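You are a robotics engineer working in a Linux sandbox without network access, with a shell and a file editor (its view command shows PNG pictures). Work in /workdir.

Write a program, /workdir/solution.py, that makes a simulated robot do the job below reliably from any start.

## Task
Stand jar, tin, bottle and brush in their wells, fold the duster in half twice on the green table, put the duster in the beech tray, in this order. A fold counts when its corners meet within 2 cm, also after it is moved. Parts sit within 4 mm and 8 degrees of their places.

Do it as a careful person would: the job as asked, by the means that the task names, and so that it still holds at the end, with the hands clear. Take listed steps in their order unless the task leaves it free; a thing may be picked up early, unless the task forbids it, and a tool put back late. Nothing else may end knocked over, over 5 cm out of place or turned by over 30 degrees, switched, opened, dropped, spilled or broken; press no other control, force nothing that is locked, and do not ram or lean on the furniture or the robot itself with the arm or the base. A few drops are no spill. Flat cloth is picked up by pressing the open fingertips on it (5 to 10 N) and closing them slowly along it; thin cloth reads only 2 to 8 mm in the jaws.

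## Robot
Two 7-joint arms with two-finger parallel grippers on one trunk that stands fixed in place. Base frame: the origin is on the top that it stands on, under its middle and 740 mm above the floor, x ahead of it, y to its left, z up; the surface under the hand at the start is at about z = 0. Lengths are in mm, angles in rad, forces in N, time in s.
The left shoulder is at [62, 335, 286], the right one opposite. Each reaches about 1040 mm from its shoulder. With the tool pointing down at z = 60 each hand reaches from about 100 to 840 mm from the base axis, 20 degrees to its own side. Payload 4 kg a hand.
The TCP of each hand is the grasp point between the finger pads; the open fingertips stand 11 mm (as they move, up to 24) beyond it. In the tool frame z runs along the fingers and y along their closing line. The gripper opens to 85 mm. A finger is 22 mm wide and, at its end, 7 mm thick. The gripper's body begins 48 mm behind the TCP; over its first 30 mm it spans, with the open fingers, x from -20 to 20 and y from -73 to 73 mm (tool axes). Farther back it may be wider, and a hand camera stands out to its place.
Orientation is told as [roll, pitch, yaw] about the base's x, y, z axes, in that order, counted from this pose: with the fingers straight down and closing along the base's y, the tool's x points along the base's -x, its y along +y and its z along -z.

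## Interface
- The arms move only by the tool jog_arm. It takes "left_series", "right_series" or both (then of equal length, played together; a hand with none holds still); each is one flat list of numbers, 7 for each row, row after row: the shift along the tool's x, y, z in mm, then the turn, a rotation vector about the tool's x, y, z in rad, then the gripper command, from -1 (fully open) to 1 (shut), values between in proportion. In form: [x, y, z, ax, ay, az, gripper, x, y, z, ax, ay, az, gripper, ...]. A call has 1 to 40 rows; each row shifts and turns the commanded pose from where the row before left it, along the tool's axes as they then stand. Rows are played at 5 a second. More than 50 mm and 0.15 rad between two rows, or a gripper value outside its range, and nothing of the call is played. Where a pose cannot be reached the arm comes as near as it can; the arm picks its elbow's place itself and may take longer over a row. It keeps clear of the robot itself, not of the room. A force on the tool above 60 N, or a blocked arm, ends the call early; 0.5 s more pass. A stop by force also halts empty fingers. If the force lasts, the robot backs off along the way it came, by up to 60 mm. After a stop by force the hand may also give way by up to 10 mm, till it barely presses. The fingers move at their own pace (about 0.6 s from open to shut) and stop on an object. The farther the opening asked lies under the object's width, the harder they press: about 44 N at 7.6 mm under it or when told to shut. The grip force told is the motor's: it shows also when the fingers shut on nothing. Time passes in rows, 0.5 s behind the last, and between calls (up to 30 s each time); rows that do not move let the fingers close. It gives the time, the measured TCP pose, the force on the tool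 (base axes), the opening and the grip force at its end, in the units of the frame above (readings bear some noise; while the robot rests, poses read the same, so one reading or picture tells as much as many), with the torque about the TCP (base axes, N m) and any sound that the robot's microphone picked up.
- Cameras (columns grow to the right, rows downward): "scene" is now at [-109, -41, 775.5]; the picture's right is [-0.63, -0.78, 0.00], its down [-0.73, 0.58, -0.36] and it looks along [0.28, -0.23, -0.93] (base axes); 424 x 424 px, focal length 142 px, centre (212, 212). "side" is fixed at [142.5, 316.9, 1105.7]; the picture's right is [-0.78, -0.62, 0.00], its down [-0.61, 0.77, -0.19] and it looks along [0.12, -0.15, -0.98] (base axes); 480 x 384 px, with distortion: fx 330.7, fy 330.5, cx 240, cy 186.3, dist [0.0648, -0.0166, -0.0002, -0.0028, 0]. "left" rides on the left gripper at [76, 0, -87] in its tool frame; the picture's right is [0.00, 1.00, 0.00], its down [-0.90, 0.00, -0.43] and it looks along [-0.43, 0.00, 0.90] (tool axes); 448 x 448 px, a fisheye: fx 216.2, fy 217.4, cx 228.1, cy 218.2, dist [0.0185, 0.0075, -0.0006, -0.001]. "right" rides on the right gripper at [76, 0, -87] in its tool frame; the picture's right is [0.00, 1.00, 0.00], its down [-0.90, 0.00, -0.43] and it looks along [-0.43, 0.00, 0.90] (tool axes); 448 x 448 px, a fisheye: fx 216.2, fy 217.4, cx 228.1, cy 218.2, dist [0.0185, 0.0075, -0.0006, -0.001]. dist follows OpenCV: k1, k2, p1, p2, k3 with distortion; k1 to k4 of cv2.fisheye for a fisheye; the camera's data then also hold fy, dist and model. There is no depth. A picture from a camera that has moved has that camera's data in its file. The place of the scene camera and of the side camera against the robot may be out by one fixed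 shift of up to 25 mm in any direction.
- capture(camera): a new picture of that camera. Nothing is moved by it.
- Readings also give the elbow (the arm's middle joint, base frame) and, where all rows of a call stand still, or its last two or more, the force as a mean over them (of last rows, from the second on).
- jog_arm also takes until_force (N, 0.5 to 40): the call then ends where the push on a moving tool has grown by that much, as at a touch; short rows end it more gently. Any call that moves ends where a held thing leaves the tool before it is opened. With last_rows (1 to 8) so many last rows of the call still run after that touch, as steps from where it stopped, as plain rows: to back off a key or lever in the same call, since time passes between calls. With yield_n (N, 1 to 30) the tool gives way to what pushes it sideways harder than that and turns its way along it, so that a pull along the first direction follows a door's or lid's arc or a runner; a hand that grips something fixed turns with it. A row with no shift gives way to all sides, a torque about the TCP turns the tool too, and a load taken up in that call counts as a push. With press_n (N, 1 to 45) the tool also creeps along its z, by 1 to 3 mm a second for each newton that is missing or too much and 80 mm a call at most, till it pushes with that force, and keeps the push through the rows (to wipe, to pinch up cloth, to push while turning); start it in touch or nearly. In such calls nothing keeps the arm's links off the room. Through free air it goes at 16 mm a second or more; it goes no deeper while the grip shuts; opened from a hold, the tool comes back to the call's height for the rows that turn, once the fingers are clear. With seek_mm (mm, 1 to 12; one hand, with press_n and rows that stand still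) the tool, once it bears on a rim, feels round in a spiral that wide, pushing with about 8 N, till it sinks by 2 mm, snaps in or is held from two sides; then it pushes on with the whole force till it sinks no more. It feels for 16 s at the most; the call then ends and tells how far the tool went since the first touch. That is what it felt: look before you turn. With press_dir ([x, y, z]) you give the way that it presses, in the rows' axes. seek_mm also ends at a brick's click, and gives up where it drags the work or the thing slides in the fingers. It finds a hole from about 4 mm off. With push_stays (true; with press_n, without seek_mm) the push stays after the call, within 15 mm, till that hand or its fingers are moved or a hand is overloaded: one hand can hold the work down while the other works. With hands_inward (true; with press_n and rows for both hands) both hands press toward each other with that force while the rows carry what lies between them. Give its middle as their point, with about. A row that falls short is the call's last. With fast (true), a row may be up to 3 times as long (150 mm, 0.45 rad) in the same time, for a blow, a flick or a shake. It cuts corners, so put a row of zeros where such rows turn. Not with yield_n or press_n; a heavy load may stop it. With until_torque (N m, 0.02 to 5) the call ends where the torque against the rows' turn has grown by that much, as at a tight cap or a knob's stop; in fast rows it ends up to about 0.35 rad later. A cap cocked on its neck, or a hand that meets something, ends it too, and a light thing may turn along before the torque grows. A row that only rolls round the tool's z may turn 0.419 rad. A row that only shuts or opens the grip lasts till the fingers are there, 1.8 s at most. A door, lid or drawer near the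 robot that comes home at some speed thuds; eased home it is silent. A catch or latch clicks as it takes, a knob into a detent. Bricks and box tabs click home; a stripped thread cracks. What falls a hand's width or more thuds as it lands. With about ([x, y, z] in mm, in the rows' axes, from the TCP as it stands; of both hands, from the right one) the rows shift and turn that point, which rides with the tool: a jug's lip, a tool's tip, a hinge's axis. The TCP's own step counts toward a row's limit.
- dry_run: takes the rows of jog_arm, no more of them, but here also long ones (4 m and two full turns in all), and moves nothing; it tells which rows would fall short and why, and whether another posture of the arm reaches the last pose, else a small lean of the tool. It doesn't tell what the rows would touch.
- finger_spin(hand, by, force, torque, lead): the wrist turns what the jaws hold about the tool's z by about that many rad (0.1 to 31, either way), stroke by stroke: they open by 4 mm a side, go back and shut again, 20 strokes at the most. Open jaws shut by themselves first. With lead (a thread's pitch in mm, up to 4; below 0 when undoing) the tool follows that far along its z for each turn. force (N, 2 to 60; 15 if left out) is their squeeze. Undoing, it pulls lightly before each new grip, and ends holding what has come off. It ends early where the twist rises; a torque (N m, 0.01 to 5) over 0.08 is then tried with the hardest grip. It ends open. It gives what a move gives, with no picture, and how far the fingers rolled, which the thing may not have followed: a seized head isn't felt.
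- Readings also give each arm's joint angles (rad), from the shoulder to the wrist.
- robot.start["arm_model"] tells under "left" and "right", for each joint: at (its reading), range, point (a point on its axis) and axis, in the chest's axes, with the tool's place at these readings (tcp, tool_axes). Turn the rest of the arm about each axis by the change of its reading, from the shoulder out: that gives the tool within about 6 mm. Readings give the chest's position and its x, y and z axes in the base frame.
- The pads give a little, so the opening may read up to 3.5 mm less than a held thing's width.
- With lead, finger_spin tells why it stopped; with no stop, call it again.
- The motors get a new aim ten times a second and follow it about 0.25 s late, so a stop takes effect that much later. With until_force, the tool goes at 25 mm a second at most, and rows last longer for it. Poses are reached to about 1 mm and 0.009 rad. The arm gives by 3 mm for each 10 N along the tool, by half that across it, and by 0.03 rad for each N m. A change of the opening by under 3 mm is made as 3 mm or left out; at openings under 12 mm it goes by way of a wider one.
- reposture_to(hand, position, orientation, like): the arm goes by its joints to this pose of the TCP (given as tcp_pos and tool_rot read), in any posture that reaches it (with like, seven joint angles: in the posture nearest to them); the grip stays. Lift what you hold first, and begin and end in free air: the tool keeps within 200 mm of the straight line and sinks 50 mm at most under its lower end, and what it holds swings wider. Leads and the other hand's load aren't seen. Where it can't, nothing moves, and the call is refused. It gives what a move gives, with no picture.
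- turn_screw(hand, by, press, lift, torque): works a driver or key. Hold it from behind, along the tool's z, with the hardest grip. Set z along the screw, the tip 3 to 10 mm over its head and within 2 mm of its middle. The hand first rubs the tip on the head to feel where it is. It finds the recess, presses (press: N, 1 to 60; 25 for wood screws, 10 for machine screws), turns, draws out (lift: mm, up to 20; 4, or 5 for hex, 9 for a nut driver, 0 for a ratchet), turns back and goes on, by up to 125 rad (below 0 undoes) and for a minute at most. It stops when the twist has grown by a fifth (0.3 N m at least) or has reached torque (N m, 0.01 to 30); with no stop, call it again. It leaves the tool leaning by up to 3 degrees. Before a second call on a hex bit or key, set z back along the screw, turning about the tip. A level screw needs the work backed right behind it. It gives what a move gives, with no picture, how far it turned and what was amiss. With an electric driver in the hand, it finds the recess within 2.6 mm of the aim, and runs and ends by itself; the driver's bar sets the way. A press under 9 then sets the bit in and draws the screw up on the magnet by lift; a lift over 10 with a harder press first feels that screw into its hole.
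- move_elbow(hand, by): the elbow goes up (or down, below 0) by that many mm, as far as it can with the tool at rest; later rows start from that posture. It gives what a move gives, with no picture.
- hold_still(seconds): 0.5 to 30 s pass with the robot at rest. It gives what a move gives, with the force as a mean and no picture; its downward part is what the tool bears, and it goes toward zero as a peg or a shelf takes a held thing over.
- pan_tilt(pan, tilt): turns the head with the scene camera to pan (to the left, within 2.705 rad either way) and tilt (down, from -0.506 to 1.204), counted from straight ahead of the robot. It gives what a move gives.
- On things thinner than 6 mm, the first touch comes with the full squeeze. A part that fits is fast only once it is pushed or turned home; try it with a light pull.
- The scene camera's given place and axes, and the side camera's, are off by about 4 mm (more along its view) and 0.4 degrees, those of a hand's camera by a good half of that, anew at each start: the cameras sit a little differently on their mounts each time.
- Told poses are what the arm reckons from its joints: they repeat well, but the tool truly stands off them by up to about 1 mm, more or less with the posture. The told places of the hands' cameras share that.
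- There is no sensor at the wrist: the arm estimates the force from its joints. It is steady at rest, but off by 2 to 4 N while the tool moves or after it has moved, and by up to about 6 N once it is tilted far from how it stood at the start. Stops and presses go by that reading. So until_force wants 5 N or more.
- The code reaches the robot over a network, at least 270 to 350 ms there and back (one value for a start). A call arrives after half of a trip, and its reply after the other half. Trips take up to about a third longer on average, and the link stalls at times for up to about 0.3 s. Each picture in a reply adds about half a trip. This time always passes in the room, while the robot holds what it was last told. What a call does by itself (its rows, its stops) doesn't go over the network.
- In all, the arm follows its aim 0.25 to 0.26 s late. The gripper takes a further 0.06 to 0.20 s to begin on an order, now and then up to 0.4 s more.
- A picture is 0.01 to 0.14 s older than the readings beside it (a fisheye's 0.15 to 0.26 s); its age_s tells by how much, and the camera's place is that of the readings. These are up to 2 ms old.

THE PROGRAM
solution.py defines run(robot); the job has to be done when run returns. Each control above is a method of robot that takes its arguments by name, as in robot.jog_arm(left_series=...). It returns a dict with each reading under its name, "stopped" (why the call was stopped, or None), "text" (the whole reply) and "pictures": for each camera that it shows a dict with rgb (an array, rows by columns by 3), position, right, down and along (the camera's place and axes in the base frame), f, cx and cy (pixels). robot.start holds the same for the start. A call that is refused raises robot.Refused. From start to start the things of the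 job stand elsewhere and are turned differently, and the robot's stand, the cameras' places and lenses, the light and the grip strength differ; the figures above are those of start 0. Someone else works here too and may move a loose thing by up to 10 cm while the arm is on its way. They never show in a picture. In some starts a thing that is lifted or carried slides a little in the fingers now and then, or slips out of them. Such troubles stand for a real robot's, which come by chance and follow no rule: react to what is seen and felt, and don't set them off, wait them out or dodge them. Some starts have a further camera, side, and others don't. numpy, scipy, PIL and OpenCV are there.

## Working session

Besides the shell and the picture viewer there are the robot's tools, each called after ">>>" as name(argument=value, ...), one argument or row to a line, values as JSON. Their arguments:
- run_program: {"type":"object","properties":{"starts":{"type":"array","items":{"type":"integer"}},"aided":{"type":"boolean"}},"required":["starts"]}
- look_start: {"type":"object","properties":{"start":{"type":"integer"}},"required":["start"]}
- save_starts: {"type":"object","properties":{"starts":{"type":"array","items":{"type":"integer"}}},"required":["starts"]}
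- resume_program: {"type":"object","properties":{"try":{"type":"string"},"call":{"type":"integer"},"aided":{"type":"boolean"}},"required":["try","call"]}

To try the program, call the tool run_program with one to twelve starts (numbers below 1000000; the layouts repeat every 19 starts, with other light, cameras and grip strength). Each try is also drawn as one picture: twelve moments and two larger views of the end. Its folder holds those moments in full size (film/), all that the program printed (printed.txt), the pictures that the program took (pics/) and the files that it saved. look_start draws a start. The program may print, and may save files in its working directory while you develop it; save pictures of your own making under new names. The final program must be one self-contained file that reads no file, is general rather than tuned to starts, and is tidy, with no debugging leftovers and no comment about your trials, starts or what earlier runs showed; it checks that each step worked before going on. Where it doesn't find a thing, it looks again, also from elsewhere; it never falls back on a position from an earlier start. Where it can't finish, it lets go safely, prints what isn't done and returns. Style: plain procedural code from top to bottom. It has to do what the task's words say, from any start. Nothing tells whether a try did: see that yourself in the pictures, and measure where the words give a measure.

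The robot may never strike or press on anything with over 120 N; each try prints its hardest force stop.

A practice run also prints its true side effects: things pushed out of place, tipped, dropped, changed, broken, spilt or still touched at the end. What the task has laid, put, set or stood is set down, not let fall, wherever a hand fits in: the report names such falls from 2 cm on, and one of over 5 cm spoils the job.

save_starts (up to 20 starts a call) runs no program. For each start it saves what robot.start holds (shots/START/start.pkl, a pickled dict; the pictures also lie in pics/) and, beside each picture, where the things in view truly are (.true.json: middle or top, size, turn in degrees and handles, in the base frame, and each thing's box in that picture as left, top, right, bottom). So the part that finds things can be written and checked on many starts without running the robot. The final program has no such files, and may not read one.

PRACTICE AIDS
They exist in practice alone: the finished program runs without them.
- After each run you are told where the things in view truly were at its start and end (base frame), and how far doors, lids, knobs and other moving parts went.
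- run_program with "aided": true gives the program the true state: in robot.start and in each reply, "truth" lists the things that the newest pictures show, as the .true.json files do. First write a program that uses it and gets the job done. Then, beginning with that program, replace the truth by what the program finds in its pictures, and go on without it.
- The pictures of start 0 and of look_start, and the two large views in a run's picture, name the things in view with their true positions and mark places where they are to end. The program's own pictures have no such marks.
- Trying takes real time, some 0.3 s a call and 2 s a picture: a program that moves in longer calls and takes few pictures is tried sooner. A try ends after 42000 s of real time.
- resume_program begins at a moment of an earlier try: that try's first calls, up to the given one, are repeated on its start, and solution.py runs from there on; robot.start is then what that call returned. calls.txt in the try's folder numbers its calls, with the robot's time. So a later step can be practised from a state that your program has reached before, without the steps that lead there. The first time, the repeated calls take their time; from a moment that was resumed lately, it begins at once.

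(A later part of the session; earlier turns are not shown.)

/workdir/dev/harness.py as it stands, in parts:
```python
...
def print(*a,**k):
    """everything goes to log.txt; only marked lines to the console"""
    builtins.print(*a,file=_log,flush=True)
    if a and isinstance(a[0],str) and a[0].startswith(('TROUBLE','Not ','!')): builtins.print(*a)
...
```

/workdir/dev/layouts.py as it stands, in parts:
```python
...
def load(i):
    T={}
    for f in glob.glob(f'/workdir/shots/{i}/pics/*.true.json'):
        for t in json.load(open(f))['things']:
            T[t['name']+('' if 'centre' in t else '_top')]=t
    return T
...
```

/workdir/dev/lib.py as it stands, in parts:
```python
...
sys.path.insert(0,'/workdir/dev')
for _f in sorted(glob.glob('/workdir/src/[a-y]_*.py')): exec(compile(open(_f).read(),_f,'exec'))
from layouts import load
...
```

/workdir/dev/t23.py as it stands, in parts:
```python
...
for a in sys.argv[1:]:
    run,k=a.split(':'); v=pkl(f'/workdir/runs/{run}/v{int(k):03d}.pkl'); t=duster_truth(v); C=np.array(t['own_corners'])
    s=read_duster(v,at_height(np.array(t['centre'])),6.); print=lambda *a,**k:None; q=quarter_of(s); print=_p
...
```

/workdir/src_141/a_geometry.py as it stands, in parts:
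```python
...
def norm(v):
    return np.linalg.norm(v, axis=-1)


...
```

```bash
cd /workdir; ls -d runs/147*; cat dev/d1.py
```

```text
runs/147_start100
runs/147_start102
runs/147_start104
runs/147_start105
runs/147_start108
runs/147_start109
runs/147_start110
runs/147_start112
runs/147_start114
runs/147_start116
runs/147_start117
runs/147_start99
import json,glob,sys,numpy as np
for d in sorted(glob.glob('/workdir/runs/141_*')):
    print(d[-8:])
    for l in open(d+'/rec.jsonl'):
        x=json.loads(l)
        if x['stage']=='smooth':
            B,A=np.array(x['before']),np.array(x['after'])
            if x['n']==5:
                i=np.argmin(np.linalg.norm(B[:,:2],axis=1)); print('    stroke v',x['v'],'corner',i,B[i],'->',A[i],np.round(x['insets']),x['ok'],'others moved',np.abs(np.delete(A-B,i,0)).max())
            else: print('    pat v',x['v'],B.tolist(),'->',A.tolist())
        elif x['stage'] in('curled','turned'):
            C=np.array(x['C']); m=x['m']; tip=np.array(m['tip']); o=np.array(m['outward']); i=np.argmin(np.linalg.norm((C-tip)[:,:2],axis=1))
            print('  ',x['stage'],'v',x['v'],'call',x['call'],'t',round(x['t']),'corner',i,'short',round(m['short'],1),'true',round((C[i]-tip)@o),'z',C[i,2],'cross',m['cross'] is not None)
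        elif x['stage']=='rises':
            C=np.array(x['C']); m=x['m']; mid=C.mean(0)
            s=''
            for tip,sh,r in zip(m['tips'],m['short'],m['rise']):
                tip=np.array(tip); i=np.argmin(np.linalg.norm((C-tip)[:,:2],axis=1)); o=(tip-mid)*[1,1,0]; o/=np.linalg.norm(o)
                s+=f' c{i}: short {sh:.1f} rise {r:.1f} true {(C[i]-tip)@o:.0f}z{C[i,2]:.0f} |'
            print('   rises',s)
        elif x['stage']==2: print('   quarter v',x['v'],'tray',x['tray'],round(x['m']['gap'],1),round(x['m']['rise'],1),{k:v for k,v in (x['judge'] or {}).items() if k in('short','long','blunt')},np.array(x['C']).astype(int).tolist())
        elif x['stage']==1: print('   half v',x['v'],x['m'] and round(x['m']['error']),np.array(x['C']).astype(int).tolist())
```

```bash
cd /workdir; for s in 99 100 102 104 105 108 109 110 112 114 116 117; do echo "== $s"; grep -n -B4 "Looking again" runs/147_start$s/log.txt | cut -c1-170 | grep -v "^--" | grep -v "corners\|  true" | tail -24; done
```

```text
== 99
13-plan tin left 0.51 None [-0.6 -0.   0. ]
14-near tin 0.92 1.41 [0.4 0.6 0. ]
15-held tin 38.1 19.7
16-   [45] jog_arm t=140.3 ['stopped in row 5 (left hand): the held thing left the tool; the commanded pose is now the measured one']
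17:Looking again: the left hand did not get there: stopped in row 5 (left hand): the held thing left the tool; the commanded pose is now the measured one.
47-down 21.4 [2.9, -2.0, 1.6]
48-holder 1.54 [0.2 0.2 0.6]
49-over brush 1.09 [ 0.9  1.5 28. ]
50-down 20.5 [1.0, -3.2, 1.4]
51:Looking again: the brush does not go into its well.
172-second plan 2.11
173-pair 2.11 131 [[233.0, -185.0, 0.0], [358.0, -226.0, 0.0]] -> [[289.0, -205.0, 11.0], [311.0, -335.0, 11.0]] [-0.98 -0.17  0.  ]
174-pressed {'left': -2.0, 'right': -2.0} [6.6, 9.7]
175-lifted [3.8, 2.1]
176:Looking again: the layers of the duster do not come up alike.
== 100
52-hang left -0.26 [181. 778.   0.] -> [[416.0, 30.0, 448.0], [340.0, -400.0, 11.0]]
53-pressed {'left': -1.0} [15.6]
54-lifted [0.9]
55-   [107] jog_arm t=298.5 ['stopped in row 22 (left hand): the held thing left the tool; the commanded pose is now the measured one']
56:Looking again: the left hand did not get there: stopped in row 22 (left hand): the held thing left the tool; the commanded pose is now the measured one.
== 102
26-over tin 1.49 [-0.6 -0.6 28. ]
27-down 35.8 [0.4, 0.1, 2.2]
28-   [69] jog_arm t=228.1 ['the right tool went since the first touch: [-5.3, 3.9, -1.0]']
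29-seek 34.5 [-1.1, -0.3, 7.6]
30:Looking again: the tin does not go into its well.
252-   [414] jog_arm t=1419.2 ['right hand out of reach, approached as far as the arm can: row 1 (row 1: joint 1 at its end (1 is at the shoulder); short by 11.0 mm and 0
253-   [415] jog_arm t=1421.2 ['right hand out of reach, approached as far as the arm can: row 1 (row 1: joint 1 at its end (1 is at the shoulder); short by 9.0 mm and 0.
254-   [416] jog_arm t=1423.5 ['stops so far: 1']
255-   [417] jog_arm t=1425.0 ['right hand out of reach, approached as far as the arm can: row 1 (row 1: joint 1 at its end (1 is at the shoulder); short by 34.0 mm and 0
256:Looking again: the right hand cannot reach the duster there.
== 104
== 105
80-   [159] move_elbow t=502.9 ['right hand out of reach, approached as far as the arm can: row 1']
81-   [162] jog_arm t=511.5 ['right hand out of reach, approached as far as the arm can: row 1 (row 1: joint 1, 7 at its end (1 is at the shoulder); short by 15.0 mm and 
82-   [163] jog_arm t=513.5 ['right hand out of reach, approached as far as the arm can: row 1 (row 1: joint 1, 7 at its end (1 is at the shoulder); short by 34.0 mm and 
83-   [165] jog_arm t=516.7 ['right hand out of reach, approached as far as the arm can: row 1 (row 1: joint 1, 7 at its end (1 is at the shoulder); short by 34.0 mm and 
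84:Looking again: the right hand cannot reach the duster there.
121-second plan 2.16
122-pair 2.16 132 [[392.0, -156.0, 0.0], [523.0, -159.0, 0.0]] -> [[240.0, -34.0, 11.0], [240.0, -166.0, 11.0]] [-1.  0.  0.]
123-pressed {'left': -2.0, 'right': -2.0} [4.6, 8.0]
124-lifted [3.3, 3.0]
125:Looking again: the layers of the duster do not come up alike.
== 108
121-second plan 2.04
122-pair 2.04 129 [[274.0, -188.0, 0.0], [399.0, -217.0, 0.0]] -> [[248.0, -134.0, 11.0], [312.0, -246.0, 11.0]] [-0.87 -0.5   0.  ]
123-pressed {'left': -2.0, 'right': -2.0} [8.7, 12.3]
124-lifted [2.4, 2.8]
125:Looking again: the layers of the duster do not come up alike.
== 109
== 110
136-stow 0.06 left [-0. -0.  0.] [ 0.67 -0.75  0.  ]
137-pressed [1.0, 2.7, 9.0] [-0.7 -0.1  0. ]
138-   [260] jog_arm t=804.2 ['stopped in row 3 (left hand): the held thing left the tool; the commanded pose is now the measured one']
139-scooped 0.0
140:Looking again: the layers of the duster do not come up alike.
144-tray 1.49 [637. 303.   0.] 41.8
145-stow 0.07 left [-0. -0.  0.] [ 0.67 -0.75  0.  ]
146-pressed [1.2, 1.1, 9.6] [-0.8 -0.5 -0.2]
147-scooped 2.6
148:Looking again: the layers of the duster do not come up alike.
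== 112
44-hang left -0.48 [103. 837.   0.] -> [[126.0, 30.0, 448.0], [460.0, -250.0, 11.0]]
45-pressed {'left': -1.0} [10.4]
46-lifted [0.7]
47:Looking again: the duster has slipped out of the fingers.
== 114
== 116
72-edge 140 1.89 inf
73-edge 140 2.03 inf
74-pair 3.85 330 [[471.0, -305.0, 0.0], [284.0, -472.0, 0.0]] -> [[260.0, -195.0, 11.0], [260.0, -525.0, 11.0]] [-1.  0.  0.]
75-   [160] jog_arm t=519.1 ['left hand out of reach, approached as far as the arm can: row 4 (row 4: joint 4 at its end (1 is at the shoulder); short by 22.0 mm and 0.0 
76:Looking again: the hands cannot come so close to each other.
81-edge 140 1.3 inf
82-edge 140 1.36 inf
83-pair 4.07 330 [[472.0, -301.0, 0.0], [288.0, -484.0, 0.0]] -> [[545.0, -340.0, 11.0], [215.0, -340.0, 11.0]] [-0. -1.  0.]
84-   [171] jog_arm t=566.5 ['left hand out of reach, approached as far as the arm can: row 4 (row 4: joint 4 at its end (1 is at the shoulder); short by 10.0 mm and 0.0 
85:Looking again: the hands cannot come so close to each other.
== 117
11-over jar 1.56 [ 0.5 -0.6 28. ]
12-down 24.1 [-1.6, 0.2, 1.3]
13-   [41] jog_arm t=140.3 ['the right tool went since the first touch: [-8.5, -0.3, -3.5]']
14-seek 20.7 [-1.4, -1.5, 4.4]
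15:Looking again: the jar does not go into its well.
28-plan tin left 0.22 None [0.6 0.  0. ]
29-near tin 0.33 0.91 [3.5 0.8 0. ]
30-held tin 37.5 19.9
31-   [90] jog_arm t=286.8 ['stopped in row 11 (left hand): the held thing left the tool; the commanded pose is now the measured one']
32:Looking again: the left hand did not get there: stopped in row 11 (left hand): the held thing left the tool; the commanded pose is now the measured one.
65-down 21.4 [-2.6, 0.1, -2.8]
66-holder 1.57 [-0.5 -0.4  0.6]
67-over brush 1.27 [ 0.2 -2.  28. ]
68-down 21.2 [-1.3, -2.6, 0.5]
69:Looking again: the brush does not go into its well.
190-   [401] jog_arm t=1292.8 ['left hand out of reach, approached as far as the arm can: row 1 (row 1: the arm would meet the other arm; short by 30.0 mm and 0.0 rad)']
191-sort left [1.367, 0.688, -0.117, 1.281, 0.08, 1.145, -0.459]
192-sorted left [0.977, 0.208, -0.054, 1.941, 0.002, 0.244, -0.396]
193-   [403] jog_arm t=1299.6 ['left hand out of reach, approached as far as the arm can: row 7 (row 7: the arm would meet the other arm; short by 11.0 mm and 0.035 rad)'
194:Looking again: the left hand did not get there: out of reach.
```

```bash
cd /workdir; cat > dev/d2.py <<'EOF'
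import json,glob,sys,numpy as np
def ac(w): return np.array([-w[1],w[0],0])
for d in sorted(sum([glob.glob(f'/workdir/runs/{r}_*') for r in sys.argv[1:]],[])):
    try: L=[json.loads(l) for l in open(d+'/rec.jsonl')]
    except Exception: continue
    for x in L:
        if x['stage']==1 and x['C']:
            C=np.array(x['C']); w=np.array(x['plan']['way']); m=C.mean(0)
            print(d[-12:],'half v',x['v'],x['m'] and round(x['m']['error']),' '.join(f'{i}({(c-m)@w:.0f},{(c-m)@ac(w):.0f},z{c[2]:.0f})' for i,c in enumerate(C)),'drag',x['plan']['drag'],'cost',round(x['plan']['cost'],1), 'doubt',round(x['plan'].get('doubt',0),1),x['plan'].get('sign'))
        if x['stage']==2 and x['C']:
            C=np.array(x['C']); w=np.array(x['last']); o=np.argsort(-C[:,2]); m=C[o[-1]]; mid=np.r_[x['box'][:2],0]
            a=ac(w)*np.sign(ac(w)@(m-mid)); j=x['judge'] or {}
            if j:
                A=np.array(j['arms']); k=np.argsort(-np.abs(A@w)); js=f"short {np.round(j['short'])[k]} long {np.round(j['long'])[k]} blunt {j['blunt']:.0f} rise {j['rise']:.0f}"
            else: js=''
            print(d[-12:],'   T' if x['tray'] else '   Q','v',x['v'],' '.join(f'{i}({(C[i]-m)@-w:.0f},{(C[i]-m)@a:.0f},z{C[i,2]:.0f})' for i in o),'gap',round(max(np.linalg.norm(p-q) for p in C for q in C)),'/',round(min(x['m']['gap'],99)),js,x['lifted'],np.round(x['box'][3:]))
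EOF
python3 dev/d2.py 141 147
```

```text
141_start100 half v 49 10 0(-7,160,z3) 1(11,-156,z1) 2(2,-159,z8) 3(-7,155,z5) drag 150.0 cost 1.2 doubt 3.8 1
141_start100    Q v 53 3(3,5,z7) 0(12,5,z6) 1(10,-4,z2) 2(0,0,z1) gap 14 / 20 short [ 3. 14.] long [8. 1.] blunt 5 rise 1 [4.3, 3.7] [166. 164.]
141_start100    Q v 57 3(3,5,z7) 0(12,5,z6) 1(10,-4,z2) 2(0,0,z1) gap 14 / 18 short [ 0. 13.] long [9. 1.] blunt 5 rise 1 [4.3, 3.7] [165. 164.]
141_start102 half v 56 8 0(-6,-163,z2) 1(13,153,z1) 2(4,160,z1) 3(-11,-150,z1) drag 150.0 cost 2.7 doubt 4.4 1
141_start102    Q v 64 3(22,-8,z2) 0(33,-25,z1) 1(20,-28,z1) 2(0,0,z1) gap 41 / 99  [3.2, 3.6] [173. 133.]
141_start105 half v 38 7 0(-5,156,z2) 1(-7,155,z4) 2(-1,-156,z11) 3(14,-155,z9) drag 150.0 cost 0.8 doubt 2.0 1
141_start105    Q v 42 1(12,21,z7) 0(14,21,z5) 2(-1,29,z1) 3(0,0,z1) gap 29 / 18 short [4. 6.] long [4. 9.] blunt 11 rise -1 [3.7, 3.7] [168. 164.]
141_start105    Q v 46 1(12,21,z7) 0(14,21,z4) 2(-1,29,z1) 3(0,0,z1) gap 29 / 16 short [2. 7.] long [3. 6.] blunt 10 rise -0 [3.7, 3.7] [166. 164.]
141_start105    T v 50 1(-2,5,z12) 0(-1,8,z10) 2(-9,14,z5) 3(0,0,z5) gap 17 / 13 short [4. 0.] long [2. 9.] blunt 10 rise 1 [3.7] [164. 164.]
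141_start108 half v 77 36 0(1,-164,z2) 1(-29,-144,z1) 2(4,164,z5) 3(24,143,z7) drag 150.0 cost 4.0 doubt 9.1 -1
141_start110 half v 53 7 0(-4,159,z6) 1(-1,-154,z2) 2(3,-159,z1) 3(2,154,z1) drag 150.0 cost 1.0 doubt 3.4 1
141_start110    Q v 57 0(13,-3,z10) 3(14,-8,z3) 2(11,-3,z2) 1(0,0,z1) gap 16 / 12 short [3. 2.] long [5. 3.] blunt 6 rise 4 [4.5, 3.8] [164. 162.]
141_start110    Q v 61 0(13,-2,z10) 3(13,-7,z3) 2(10,-3,z2) 1(0,0,z1) gap 16 / 12 short [3. 3.] long [4. 3.] blunt 6 rise 3 [4.5, 3.8] [164. 162.]
141_start110    T v 65 0(6,2,z14) 3(8,-5,z7) 2(6,1,z6) 1(0,0,z5) gap 11 / 10 short [2. 4.] long [ 4. -0.] blunt 5 rise 4 [3.5] [161. 161.]
141_start112 half v 48 12 0(2,-161,z6) 1(2,-149,z7) 2(-6,156,z6) 3(2,153,z1) drag 150.0 cost 1.1 doubt 5.2 1
141_start112    Q v 52 1(-3,6,z8) 0(9,4,z5) 3(6,-6,z2) 2(0,0,z1) gap 16 / 22 short [ 0. 18.] long [11.  1.] blunt 6 rise -1 [3.6, 2.9] [167. 166.]
141_start112    Q v 56 1(-4,8,z8) 0(8,4,z5) 3(6,-6,z2) 2(0,0,z1) gap 18 / 22 short [ 0. 17.] long [11.  1.] blunt 7 rise -1 [3.6, 2.9] [167. 166.]
141_start112 half v 72 9 0(-3,-157,z3) 1(-3,151,z1) 2(2,161,z1) 3(4,-155,z1) drag 150.0 cost 1.0 doubt 4.9 1
141_start116 half v 63 25 0(-7,-166,z1) 1(-16,149,z1) 2(17,162,z5) 3(6,-145,z4) drag 150.0 cost 1.4 doubt 3.7 1
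141_start117 half v 88 10 0(-5,158,z1) 1(7,156,z1) 2(1,-159,z1) 3(-3,-155,z1) drag 150.0 cost 1.2 doubt 2.2 1
141_start117    Q v 92 3(5,-5,z6) 2(14,-6,z3) 1(11,-7,z2) 0(0,0,z1) gap 15 / 13 short [1. 4.] long [8. 4.] blunt 8 rise -1 [4.5, 4.0] [162. 169.]
141_start117    Q v 96 3(5,-5,z5) 2(14,-6,z3) 1(10,-7,z2) 0(0,0,z1) gap 15 / 12 short [1. 3.] long [8. 4.] blunt 6 rise -2 [4.5, 4.0] [162. 169.]
141_start117    T v 100 3(4,-8,z9) 2(9,-5,z7) 1(7,-5,z6) 0(0,0,z5) gap 10 / 10 short [2. 0.] long [5. 6.] blunt 6 rise -5 [3.5] [165. 160.]
147_start100 half v 56 7 0(0,159,z3) 1(-8,-154,z1) 2(-2,-160,z1) 3(10,155,z2) drag 150.0 cost 1.2 doubt 4.2 1
147_start100    Q v 60 2(1,3,z5) 1(-8,12,z3) 0(-7,4,z1) 3(0,0,z1) gap 14 / 19 short [ 0. 10.] long [11.  3.] blunt 14 rise 1 [4.3, 4.0] [168. 163.]
147_start100    T v 64 1(7,-14,z12) 2(9,-8,z9) 3(8,-12,z6) 0(0,0,z5) gap 17 / 17 short [7. 0.] long [ 4. 11.] blunt 9 rise 0 [3.1] [164. 160.]
147_start102 half v 60 7 0(-3,159,z1) 1(-1,155,z11) 2(-2,-155,z2) 3(6,-158,z1) drag 150.0 cost 3.5 doubt 5.7 1
147_start102    Q v 65 1(2,7,z13) 0(6,14,z3) 3(0,13,z2) 2(0,0,z1) gap 15 / 11 short [2. 0.] long [2. 8.] blunt 5 rise 3 [3.2, 4.0] [165. 161.]
147_start102    T v 69 0(-8,8,z23) 1(-5,-2,z23) 3(-11,8,z16) 2(0,0,z6) gap 20 / 18 short [6. 0.] long [ 2. 12.] blunt 6 rise 7 [4.8] [162. 169.]
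147_start102    T v 73 0(-8,8,z23) 1(-5,-2,z23) 3(-11,8,z16) 2(0,0,z6) gap 20 / 18 short [5. 0.] long [ 2. 13.] blunt 6 rise 6 [4.8] [162. 170.]
147_start105 half v 43 8 0(10,161,z1) 1(-2,-154,z1) 2(-4,-158,z2) 3(-2,152,z4) drag 150.0 cost 1.0 doubt 4.4 1
147_start105 half v 55 31 0(9,158,z1) 1(4,153,z1) 2(2,-164,z3) 3(-15,-147,z1) drag 150.0 cost 0.9 doubt 2.4 1
147_start108 half v 46 9 0(-9,-153,z2) 1(12,161,z1) 2(1,154,z1) 3(-3,-162,z1) drag 150.0 cost 2.0 doubt 3.1 1
147_start108 half v 59 6 0(-1,-157,z3) 1(0,153,z4) 2(0,158,z1) 3(1,-154,z1) drag 150.0 cost 2.0 doubt 1.8 -1
147_start108    Q v 63 1(1,3,z7) 2(9,2,z3) 3(4,-2,z2) 0(0,0,z1) gap 9 / 11 short [1. 5.] long [6. 2.] blunt 6 rise -1 [3.6, 4.3] [168. 163.]
147_start108    T v 67 2(10,-7,z11) 1(-1,-24,z10) 3(5,-5,z8) 0(0,0,z5) gap 25 / 23 short [0 0] long [13. 18.] blunt 8 rise 1 [4.1] [158. 162.]
147_start110 half v 51 5 0(-4,-159,z2) 1(5,-156,z1) 2(-0,159,z2) 3(-2,156,z2) drag 150.0 cost 0.6 doubt 1.1 1
147_start110    Q v 55 0(-2,-1,z5) 1(1,-3,z2) 3(-17,4,z2) 2(0,0,z1) gap 19 / 14 short [5. 2.] long [5. 6.] blunt 8 rise -1 [2.6, 3.8] [161. 167.]
147_start110    Q v 60 0(-3,-2,z6) 1(1,-4,z2) 3(-16,3,z2) 2(0,0,z1) gap 19 / 12 short [3. 0.] long [6. 6.] blunt 8 rise -1 [0.0] [159. 165.]
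147_start110    Q v 65 0(-10,0,z7) 1(1,-4,z2) 3(-18,3,z2) 2(0,0,z1) gap 19 / 14 short [0. 0.] long [12.  4.] blunt 8 rise -2 [2.6] [157. 168.]
147_start110    T v 69 0(-36,20,z25) 3(-22,7,z7) 1(0,3,z6) 2(0,0,z5) gap 46 / 50 short [ 0. 34.] long [30. -0.] blunt 32 rise 11 [2.9] [174. 174.]
147_start110 half v 82 36 0(-13,-159,z4) 1(15,-154,z6) 2(13,158,z2) 3(-15,155,z1) drag 150.0 cost 1.4 doubt 7.8 1
147_start114 half v 43 51 0(-10,147,z4) 1(-6,156,z1) 2(2,-160,z3) 3(14,-143,z3) drag 150.0 cost 1.3 doubt 4.0 1
147_start114 half v 59 9 0(-2,-158,z4) 1(-3,156,z3) 2(-0,158,z1) 3(5,-156,z1) drag 150.0 cost 1.2 doubt 2.8 1
147_start114    Q v 63 1(7,-6,z6) 2(10,-7,z5) 3(10,-9,z3) 0(0,0,z1) gap 13 / 16 short [2. 5.] long [7. 5.] blunt 10 rise 1 [3.6, 2.3] [165. 169.]
147_start114    T v 67 1(7,-16,z10) 2(11,2,z9) 3(12,-6,z6) 0(0,0,z5) gap 18 / 20 short [1. 0.] long [12. 14.] blunt 6 rise 0 [3.2] [160. 171.]
147_start116 half v 54 11 0(-2,159,z3) 1(4,156,z1) 2(2,-160,z5) 3(-4,-156,z8) drag 150.0 cost 1.6 doubt 4.8 1
147_start116    Q v 59 0(14,-4,z6) 1(19,-3,z4) 2(16,-3,z1) 3(0,0,z1) gap 19 / 15 short [5. 0.] long [5. 8.] blunt 11 rise 1 [4.0, 4.0] [164. 165.]
147_start116    T v 63 1(9,-3,z11) 0(5,1,z10) 2(5,2,z6) 3(0,0,z5) gap 11 / 13 short [3. 2.] long [7. 1.] blunt 9 rise 1 [4.3] [160. 164.]
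147_start117 half v 89 10 0(3,159,z1) 1(4,-153,z1) 2(-5,-160,z7) 3(-3,154,z6) drag 150.0 cost 1.1 doubt 3.3 1
147_start117    Q v 93 3(5,-4,z10) 0(12,-7,z9) 1(9,-12,z6) 2(0,0,z1) gap 16 / 16 short [5. 3.] long [7. 4.] blunt 8 rise 4 [4.5, 3.5] [167. 164.]
147_start117    Q v 97 3(-4,-11,z17) 0(12,-7,z8) 1(10,-12,z5) 2(0,0,z1) gap 20 / 14 short [3. 3.] long [7. 4.] blunt 8 rise 2 [4.5, 3.5] [168. 164.]
147_start117    T v 101 3(-4,-21,z22) 0(7,-10,z14) 1(5,-14,z11) 2(0,0,z5) gap 27 / 15 short [3. 0.] long [ 3. 11.] blunt 9 rise 2 [4.0] [165. 162.]
/147_start99 half v 80 10 0(-3,161,z8) 1(-3,-154,z1) 2(11,-160,z2) 3(-5,154,z6) drag 150.0 cost 2.3 doubt 3.8 -1
```

```bash
cd /workdir; cat > dev/m1.py <<'EOF'
import sys,pickle,glob
src=''.join(open(f).read() for f in sorted(glob.glob('/workdir/src/[a-y]_*.py')))
exec(src)
ims=[]
for a in sys.argv[1:]:
    run,k,half=a.split(':'); d=pickle.load(open(f'/workdir/runs/{run}/v{int(k):03d}.pkl','rb'))
    p=d['picture']; rgb=np.asarray(p['rgb']); h=int(half); cx,cy=int(p['cx']),int(p['cy'])
    im=cv2.resize(rgb[max(cy-h,0):cy+h,max(cx-h,0):cx+h,::-1].astype(np.uint8),(380,380),interpolation=cv2.INTER_CUBIC)
    cv2.putText(im,a,(2,12),0,.45,(0,255,255)); ims.append(im)
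while len(ims)%4: ims.append(ims[0]*0)
cv2.imwrite('/workdir/out/m1.png',np.vstack([np.hstack(ims[k:k+4]) for k in range(0,len(ims),4)]))
EOF
python3 dev/m1.py 147_start108:61:130 147_start108:65:130 147_start114:61:130 147_start114:65:130 147_start100:58:130 147_start100:62:130 147_start117:95:130 147_start117:99:130 147_start102:63:130 147_start102:67:130 147_start116:57:130 147_start116:61:130
```

```text
(no output)
```

View /workdir/out/m1.png

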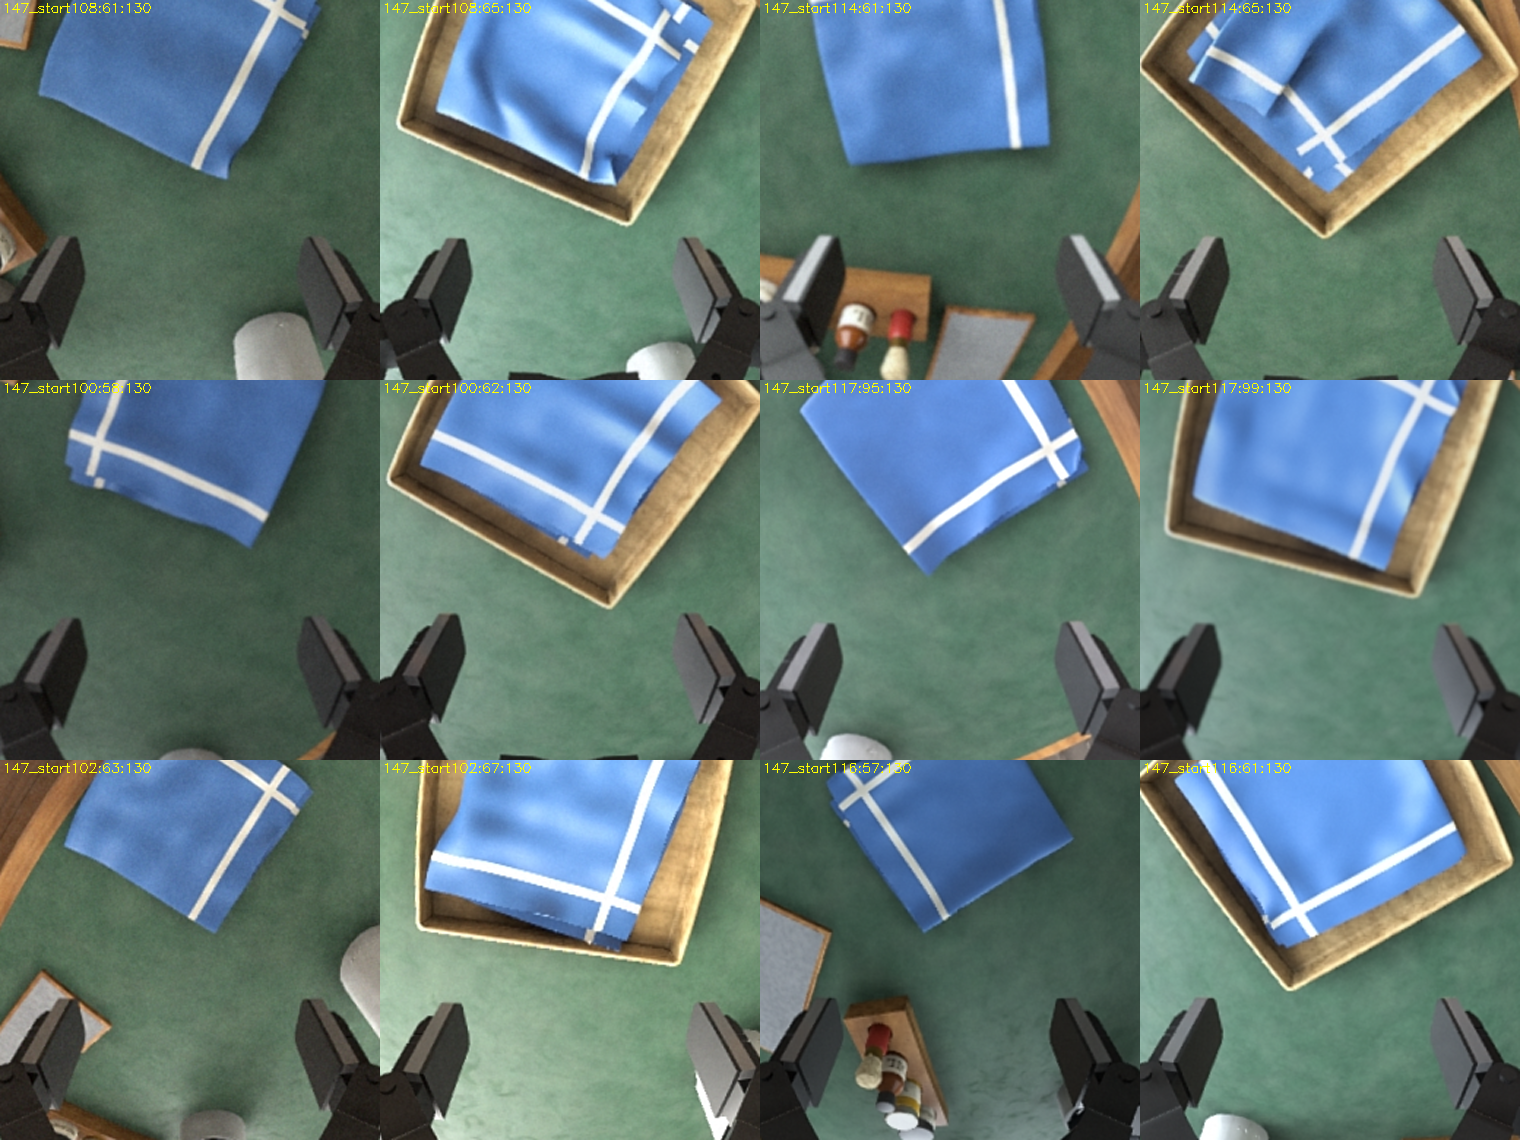

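```bash
cd /workdir; cat > dev/d3.py <<'EOF'
import json,glob,sys,numpy as np
def ac(w): return np.array([-w[1],w[0],0])
rows=[]
for d in sorted(glob.glob('/workdir/runs/1*_*')):
    try: L=[json.loads(l) for l in open(d+'/rec.jsonl')]
    except Exception: continue
    prev=None
    for x in L:
        if x.get('stage')==2 and x.get('C') and 'last' in x and 'box' in x:
            C=np.array(x['C']); w=np.array(x['last']); o=np.argsort(-C[:,2]); m=C[o[-1]]; mid=np.r_[x['box'][:2],0]
            a=ac(w)*np.sign(ac(w)@(m-mid)); j=x.get('judge') or {}
            js=''
            if j and 'arms' in j:
                A=np.array(j['arms']); k=np.argsort(-np.abs(A@w)); js=f"short {np.round(j['short'])[k]} long {np.round(j['long'])[k]}"
            if x['tray'] and not prev:
                print(d[-12:],'T',' '.join(f'{i}({(C[i]-m)@-w:.0f},{(C[i]-m)@a:.0f},z{C[i,2]:.0f})' for i in o),'gap',round(max(np.linalg.norm(p-q) for p in C for q in C)),js,x['lifted'],x.get('var'),'sway',round(float(np.array(x.get('endlean',[0,0,0]))@a),2),round(float(np.array(x.get('takelean',[0,0,0]))@np.array(x.get('takelean',[0,0,0])))**.5,2),'lead',round(float(np.array(x.get('endlean',[0,0,0]))@w),2),'off',np.round((mid-np.r_[x['traybox'][:2],0])@np.array([w,a]).T))
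            prev=x['tray']
EOF
python3 dev/d3.py
```

```text
/136_start74 T 2(7,-1,z9) 0(9,-6,z7) 1(11,-8,z7) 3(0,0,z5) gap 14 short [3. 2.] long [6. 3.] [4.3] None sway -0.08 0.0 lead 0.34 off [-9. -5.]
/137_start74 T 3(7,-5,z9) 0(8,-3,z7) 1(9,-9,z6) 2(0,0,z5) gap 13  [4.8] None sway 0.08 0.0 lead 0.34 off [-6.  1.]
/138_start74 T 3(7,-5,z9) 0(8,-3,z7) 1(8,-9,z6) 2(0,0,z5) gap 12  [4.8] None sway 0.08 0.0 lead 0.34 off [-7.  2.]
139_start102 T 0(17,30,z14) 1(18,29,z8) 2(17,31,z7) 3(0,0,z5) gap 36 short [0. 0.] long [3. 3.] [2.9] {'place': 'tray', 'src': 'table', 'peel': 'back', 'before': [[-123.0, 78.0, 1.0], [-131.0, 74.0, 1.0], [-132.0, 77.0, 2.0], [-122.0, 78.0, 12.0]], 'scooped': [[-125.0, 79.0, -26.0], [-134.0, 75.0, -26.0], [-135.0, 79.0, -25.0], [-122.0, 78.0, -14.0]], 'peeled': [[4.0, 69.0, -142.0], [-5.0, 78.0, -144.0], [-13.0, 78.0, -142.0], [-43.0, 51.0, -130.0]], 'laid': True} sway -0.0 0.0 lead 0.4 off [-12.  -1.]
139_start105 T 1(-1,-1,z18) 2(2,6,z12) 0(-16,18,z8) 3(0,0,z7) gap 26 short [5. 0.] long [ 4. 16.] [3.3] {'place': 'tray', 'src': 'table', 'peel': 'back', 'before': [[-130.0, -77.0, 6.0], [-120.0, -77.0, 1.0], [-133.0, -76.0, 1.0], [-135.0, -70.0, 3.0]], 'scooped': [[-127.0, -78.0, -21.0], [-121.0, -77.0, -26.0], [-133.0, -76.0, -26.0], [-135.0, -70.0, -23.0]], 'peeled': [[-12.0, -84.0, -132.0], [18.0, -78.0, -134.0], [9.0, -85.0, -141.0], [-7.0, -81.0, -139.0]], 'laid': True} sway -0.0 0.0 lead 0.4 off [-7. -1.]
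139_start105 T 2(-18,21,z27) 1(17,-11,z8) 0(16,-3,z5) 3(0,0,z5) gap 51 short [ 0. 19.] long [23.  4.] [3.0] {'place': 'tray', 'src': 'table', 'peel': 'back', 'before': [[-136.0, 72.0, 4.0], [-135.0, 62.0, 1.0], [-89.0, 85.0, 3.0], [-129.0, 71.0, 7.0]], 'scooped': [[-140.0, 74.0, -22.0], [-140.0, 64.0, -25.0], [-93.0, 87.0, -22.0], [-133.0, 72.0, -18.0]], 'peeled': [[-20.0, 60.0, -155.0], [-18.0, 50.0, -156.0], [28.0, 51.0, -135.0], [-22.0, 55.0, -142.0]], 'laid': True} sway 0.0 0.0 lead 0.4 off [-6. 21.]
139_start110 T 3(21,21,z8) 2(28,24,z7) 1(27,22,z5) 0(0,0,z5) gap 37 short [4. 0.] long [9. 4.] [2.9] {'place': 'tray', 'src': 'table', 'peel': 'back', 'before': [[-130.0, -80.0, 4.0], [-136.0, -68.0, 3.0], [-134.0, -71.0, 2.0], [-121.0, -73.0, 1.0]], 'scooped': [[-125.0, -85.0, -20.0], [-140.0, -71.0, -21.0], [-139.0, -74.0, -23.0], [-126.0, -76.0, -25.0]], 'peeled': [[-42.0, -71.0, -130.0], [-8.0, -70.0, -150.0], [5.0, -72.0, -152.0], [11.0, -68.0, -142.0]], 'laid': True} sway -0.13 0.0 lead 0.25 off [-9.  0.]
139_start110 T 2(31,-23,z12) 1(7,-14,z9) 3(29,-24,z8) 0(0,0,z5) gap 39 short [0 0] long [23. 15.] [2.9] {'place': 'tray', 'src': 'table', 'peel': 'back', 'before': [[-127.0, -76.0, 3.0], [-113.0, -68.0, 1.0], [-137.0, -60.0, 1.0], [-138.0, -61.0, 3.0]], 'scooped': [[-118.0, -83.0, -22.0], [-112.0, -73.0, -25.0], [-136.0, -65.0, -25.0], [-136.0, -67.0, -23.0]], 'peeled': [[4.0, -77.0, -128.0], [41.0, -42.0, -135.0], [17.0, -53.0, -150.0], [12.0, -54.0, -149.0]], 'laid': True} sway -0.13 0.0 lead 0.25 off [-7.  5.]
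139_start110 T 3(-11,-21,z11) 2(19,-7,z11) 1(17,-12,z8) 0(0,0,z5) gap 33 short [0. 2.] long [11.  5.] [3.2] {'place': 'tray', 'src': 'table', 'peel': 'back', 'before': [[-129.0, -77.0, 12.0], [-133.0, -75.0, 3.0], [-134.0, -74.0, 1.0], [-99.0, -67.0, 2.0]], 'scooped': [[-131.0, -77.0, -15.0], [-137.0, -76.0, -23.0], [-140.0, -76.0, -25.0], [-103.0, -68.0, -24.0]], 'peeled': [[-13.0, -78.0, -138.0], [7.0, -71.0, -148.0], [11.0, -74.0, -150.0], [8.0, -59.0, -123.0]], 'laid': True} sway 0.13 0.0 lead 0.25 off [-5. -1.]
139_start112 T 2(0,12,z11) 1(7,14,z8) 0(7,6,z6) 3(0,0,z5) gap 16 short [0. 8.] long [7. 3.] [3.6] {'place': 'tray', 'src': 'table', 'peel': 'back', 'before': [[-133.0, 77.0, 6.0], [-132.0, 78.0, 5.0], [-112.0, 77.0, 2.0], [-128.0, 68.0, 14.0]], 'scooped': [[-138.0, 76.0, -20.0], [-136.0, 77.0, -22.0], [-117.0, 77.0, -24.0], [-131.0, 68.0, -11.0]], 'peeled': [[2.0, 69.0, -149.0], [4.0, 64.0, -151.0], [13.0, 65.0, -140.0], [-11.0, 52.0, -144.0]], 'laid': True} sway 0.08 0.0 lead 0.34 off [-4. -5.]
139_start114 T 1(7,25,z7) 2(4,29,z6) 0(5,24,z5) 3(0,0,z5) gap 29 short [5. 5.] long [3. 1.] [3.6] {'place': 'tray', 'src': 'table', 'peel': 'back', 'before': [[-132.0, 64.0, 2.0], [-130.0, 65.0, 1.0], [-121.0, 78.0, 1.0], [-126.0, 66.0, 4.0]], 'scooped': [[-139.0, 61.0, -25.0], [-137.0, 63.0, -26.0], [-127.0, 74.0, -26.0], [-122.0, 58.0, -16.0]], 'peeled': [[17.0, 66.0, -140.0], [19.0, 66.0, -143.0], [22.0, 81.0, -138.0], [-5.0, 40.0, -130.0]], 'laid': True} sway -0.08 0.0 lead 0.35 off [-10.   2.]
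139_start116 T 1(16,-21,z8) 3(-42,-30,z7) 2(17,-31,z6) 0(0,0,z5) gap 59 short [17. 26.] long [14.  2.] [9.9] {'place': 'tray', 'src': 'table', 'peel': 'back', 'before': [[-124.0, 77.0, 1.0], [-130.0, 74.0, 1.0], [-133.0, 73.0, 2.0], [-97.0, 62.0, 7.0]], 'scooped': [[-130.0, 75.0, -27.0], [-138.0, 73.0, -27.0], [-139.0, 70.0, -26.0], [-100.0, 59.0, -21.0]], 'peeled': [[32.0, 53.0, -153.0], [18.0, 48.0, -160.0], [2.0, 43.0, -162.0], [-3.0, 31.0, -103.0]], 'laid': True} sway 0.2 0.2 lead 0.4 off [-5.  3.]
139_start116 T 0(6,7,z8) 3(7,-6,z7) 2(5,2,z6) 1(0,0,z5) gap 13 short [ 5. 10.] long [5. 2.] [4.0] {'place': 'tray', 'src': 'table', 'peel': 'back', 'before': [[-126.0, 76.0, 2.0], [-127.0, 72.0, 16.0], [-136.0, 70.0, 8.0], [-131.0, 68.0, 6.0]], 'scooped': [[-130.0, 75.0, -25.0], [-130.0, 71.0, -10.0], [-139.0, 69.0, -19.0], [-136.0, 67.0, -21.0]], 'peeled': [[14.0, 61.0, -150.0], [-12.0, 50.0, -146.0], [-1.0, 58.0, -151.0], [-1.0, 42.0, -148.0]], 'laid': True} sway 0.0 0.0 lead 0.4 off [-8.  1.]
139_start117 T 3(15,54,z11) 0(17,54,z9) 1(14,52,z7) 2(0,0,z5) gap 57 short [0. 2.] long [4. 1.] [4.5] {'place': 'tray', 'src': 'table', 'peel': 'back', 'before': [[-131.0, 76.0, 1.0], [-132.0, 76.0, 4.0], [-128.0, 78.0, 13.0], [-122.0, 76.0, 1.0]], 'scooped': [[-127.0, 78.0, -25.0], [-127.0, 78.0, -22.0], [-122.0, 80.0, -12.0], [-117.0, 77.0, -25.0]], 'peeled': [[-1.0, 63.0, -148.0], [-10.0, 62.0, -148.0], [-21.0, 59.0, -142.0], [14.0, 64.0, -143.0]], 'laid': True} sway -0.0 0.0 lead 0.4 off [-5. -5.]
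139_start117 T 2(6,32,z32) 1(16,23,z27) 0(16,15,z25) 3(0,0,z5) gap 42 short [5. 0.] long [9. 2.] [3.2] {'place': 'tray', 'src': 'table', 'peel': 'back', 'before': [[-131.0, -73.0, 10.0], [-132.0, -74.0, 7.0], [-126.0, -76.0, 1.0], [-127.0, -79.0, 9.0]], 'scooped': [[-140.0, -65.0, -14.0], [-141.0, -68.0, -17.0], [-136.0, -70.0, -25.0], [-119.0, -67.0, -17.0]], 'peeled': [[-13.0, -42.0, -162.0], [-3.0, -57.0, -159.0], [22.0, -65.0, -152.0], [-26.0, -18.0, -140.0]], 'laid': True} sway 0.0 0.0 lead 0.4 off [-14.  -5.]
141_start105 T 1(-2,5,z12) 0(-1,8,z10) 2(-9,14,z5) 3(0,0,z5) gap 17 short [4. 0.] long [2. 9.] [3.7] None sway 0.0 0.0 lead 0.15 off [ 9. -1.]
141_start110 T 0(6,2,z14) 3(8,-5,z7) 2(6,1,z6) 1(0,0,z5) gap 11 short [2. 4.] long [ 4. -0.] [3.5] None sway 0.0 0.0 lead 0.15 off [ 7. -3.]
141_start117 T 3(4,-8,z9) 2(9,-5,z7) 1(7,-5,z6) 0(0,0,z5) gap 10 short [2. 0.] long [5. 6.] [3.5] None sway 0.0 0.0 lead 0.15 off [ 2. -2.]
147_start100 T 1(7,-14,z12) 2(9,-8,z9) 3(8,-12,z6) 0(0,0,z5) gap 17 short [7. 0.] long [ 4. 11.] [3.1] None sway 0.0 0.0 lead 0.15 off [ 3. -2.]
147_start102 T 0(-8,8,z23) 1(-5,-2,z23) 3(-11,8,z16) 2(0,0,z6) gap 20 short [6. 0.] long [ 2. 12.] [4.8] None sway -0.0 0.0 lead 0.15 off [7. 7.]
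147_start108 T 2(10,-7,z11) 1(-1,-24,z10) 3(5,-5,z8) 0(0,0,z5) gap 25 short [0 0] long [13. 18.] [4.1] None sway -0.0 0.0 lead 0.15 off [-1. -2.]
147_start110 T 0(-36,20,z25) 3(-22,7,z7) 1(0,3,z6) 2(0,0,z5) gap 46 short [ 0. 34.] long [30. -0.] [2.9] None sway -0.0 0.0 lead 0.15 off [ 1. 11.]
147_start114 T 1(7,-16,z10) 2(11,2,z9) 3(12,-6,z6) 0(0,0,z5) gap 18 short [1. 0.] long [12. 14.] [3.2] None sway 0.2 0.2 lead 0.15 off [ 3. -1.]
147_start116 T 1(9,-3,z11) 0(5,1,z10) 2(5,2,z6) 3(0,0,z5) gap 11 short [3. 2.] long [7. 1.] [4.3] None sway 0.0 0.0 lead 0.15 off [-3.  2.]
147_start117 T 3(-4,-21,z22) 0(7,-10,z14) 1(5,-14,z11) 2(0,0,z5) gap 27 short [3. 0.] long [ 3. 11.] [4.0] None sway 0.0 0.0 lead 0.15 off [ 2. -4.]
```

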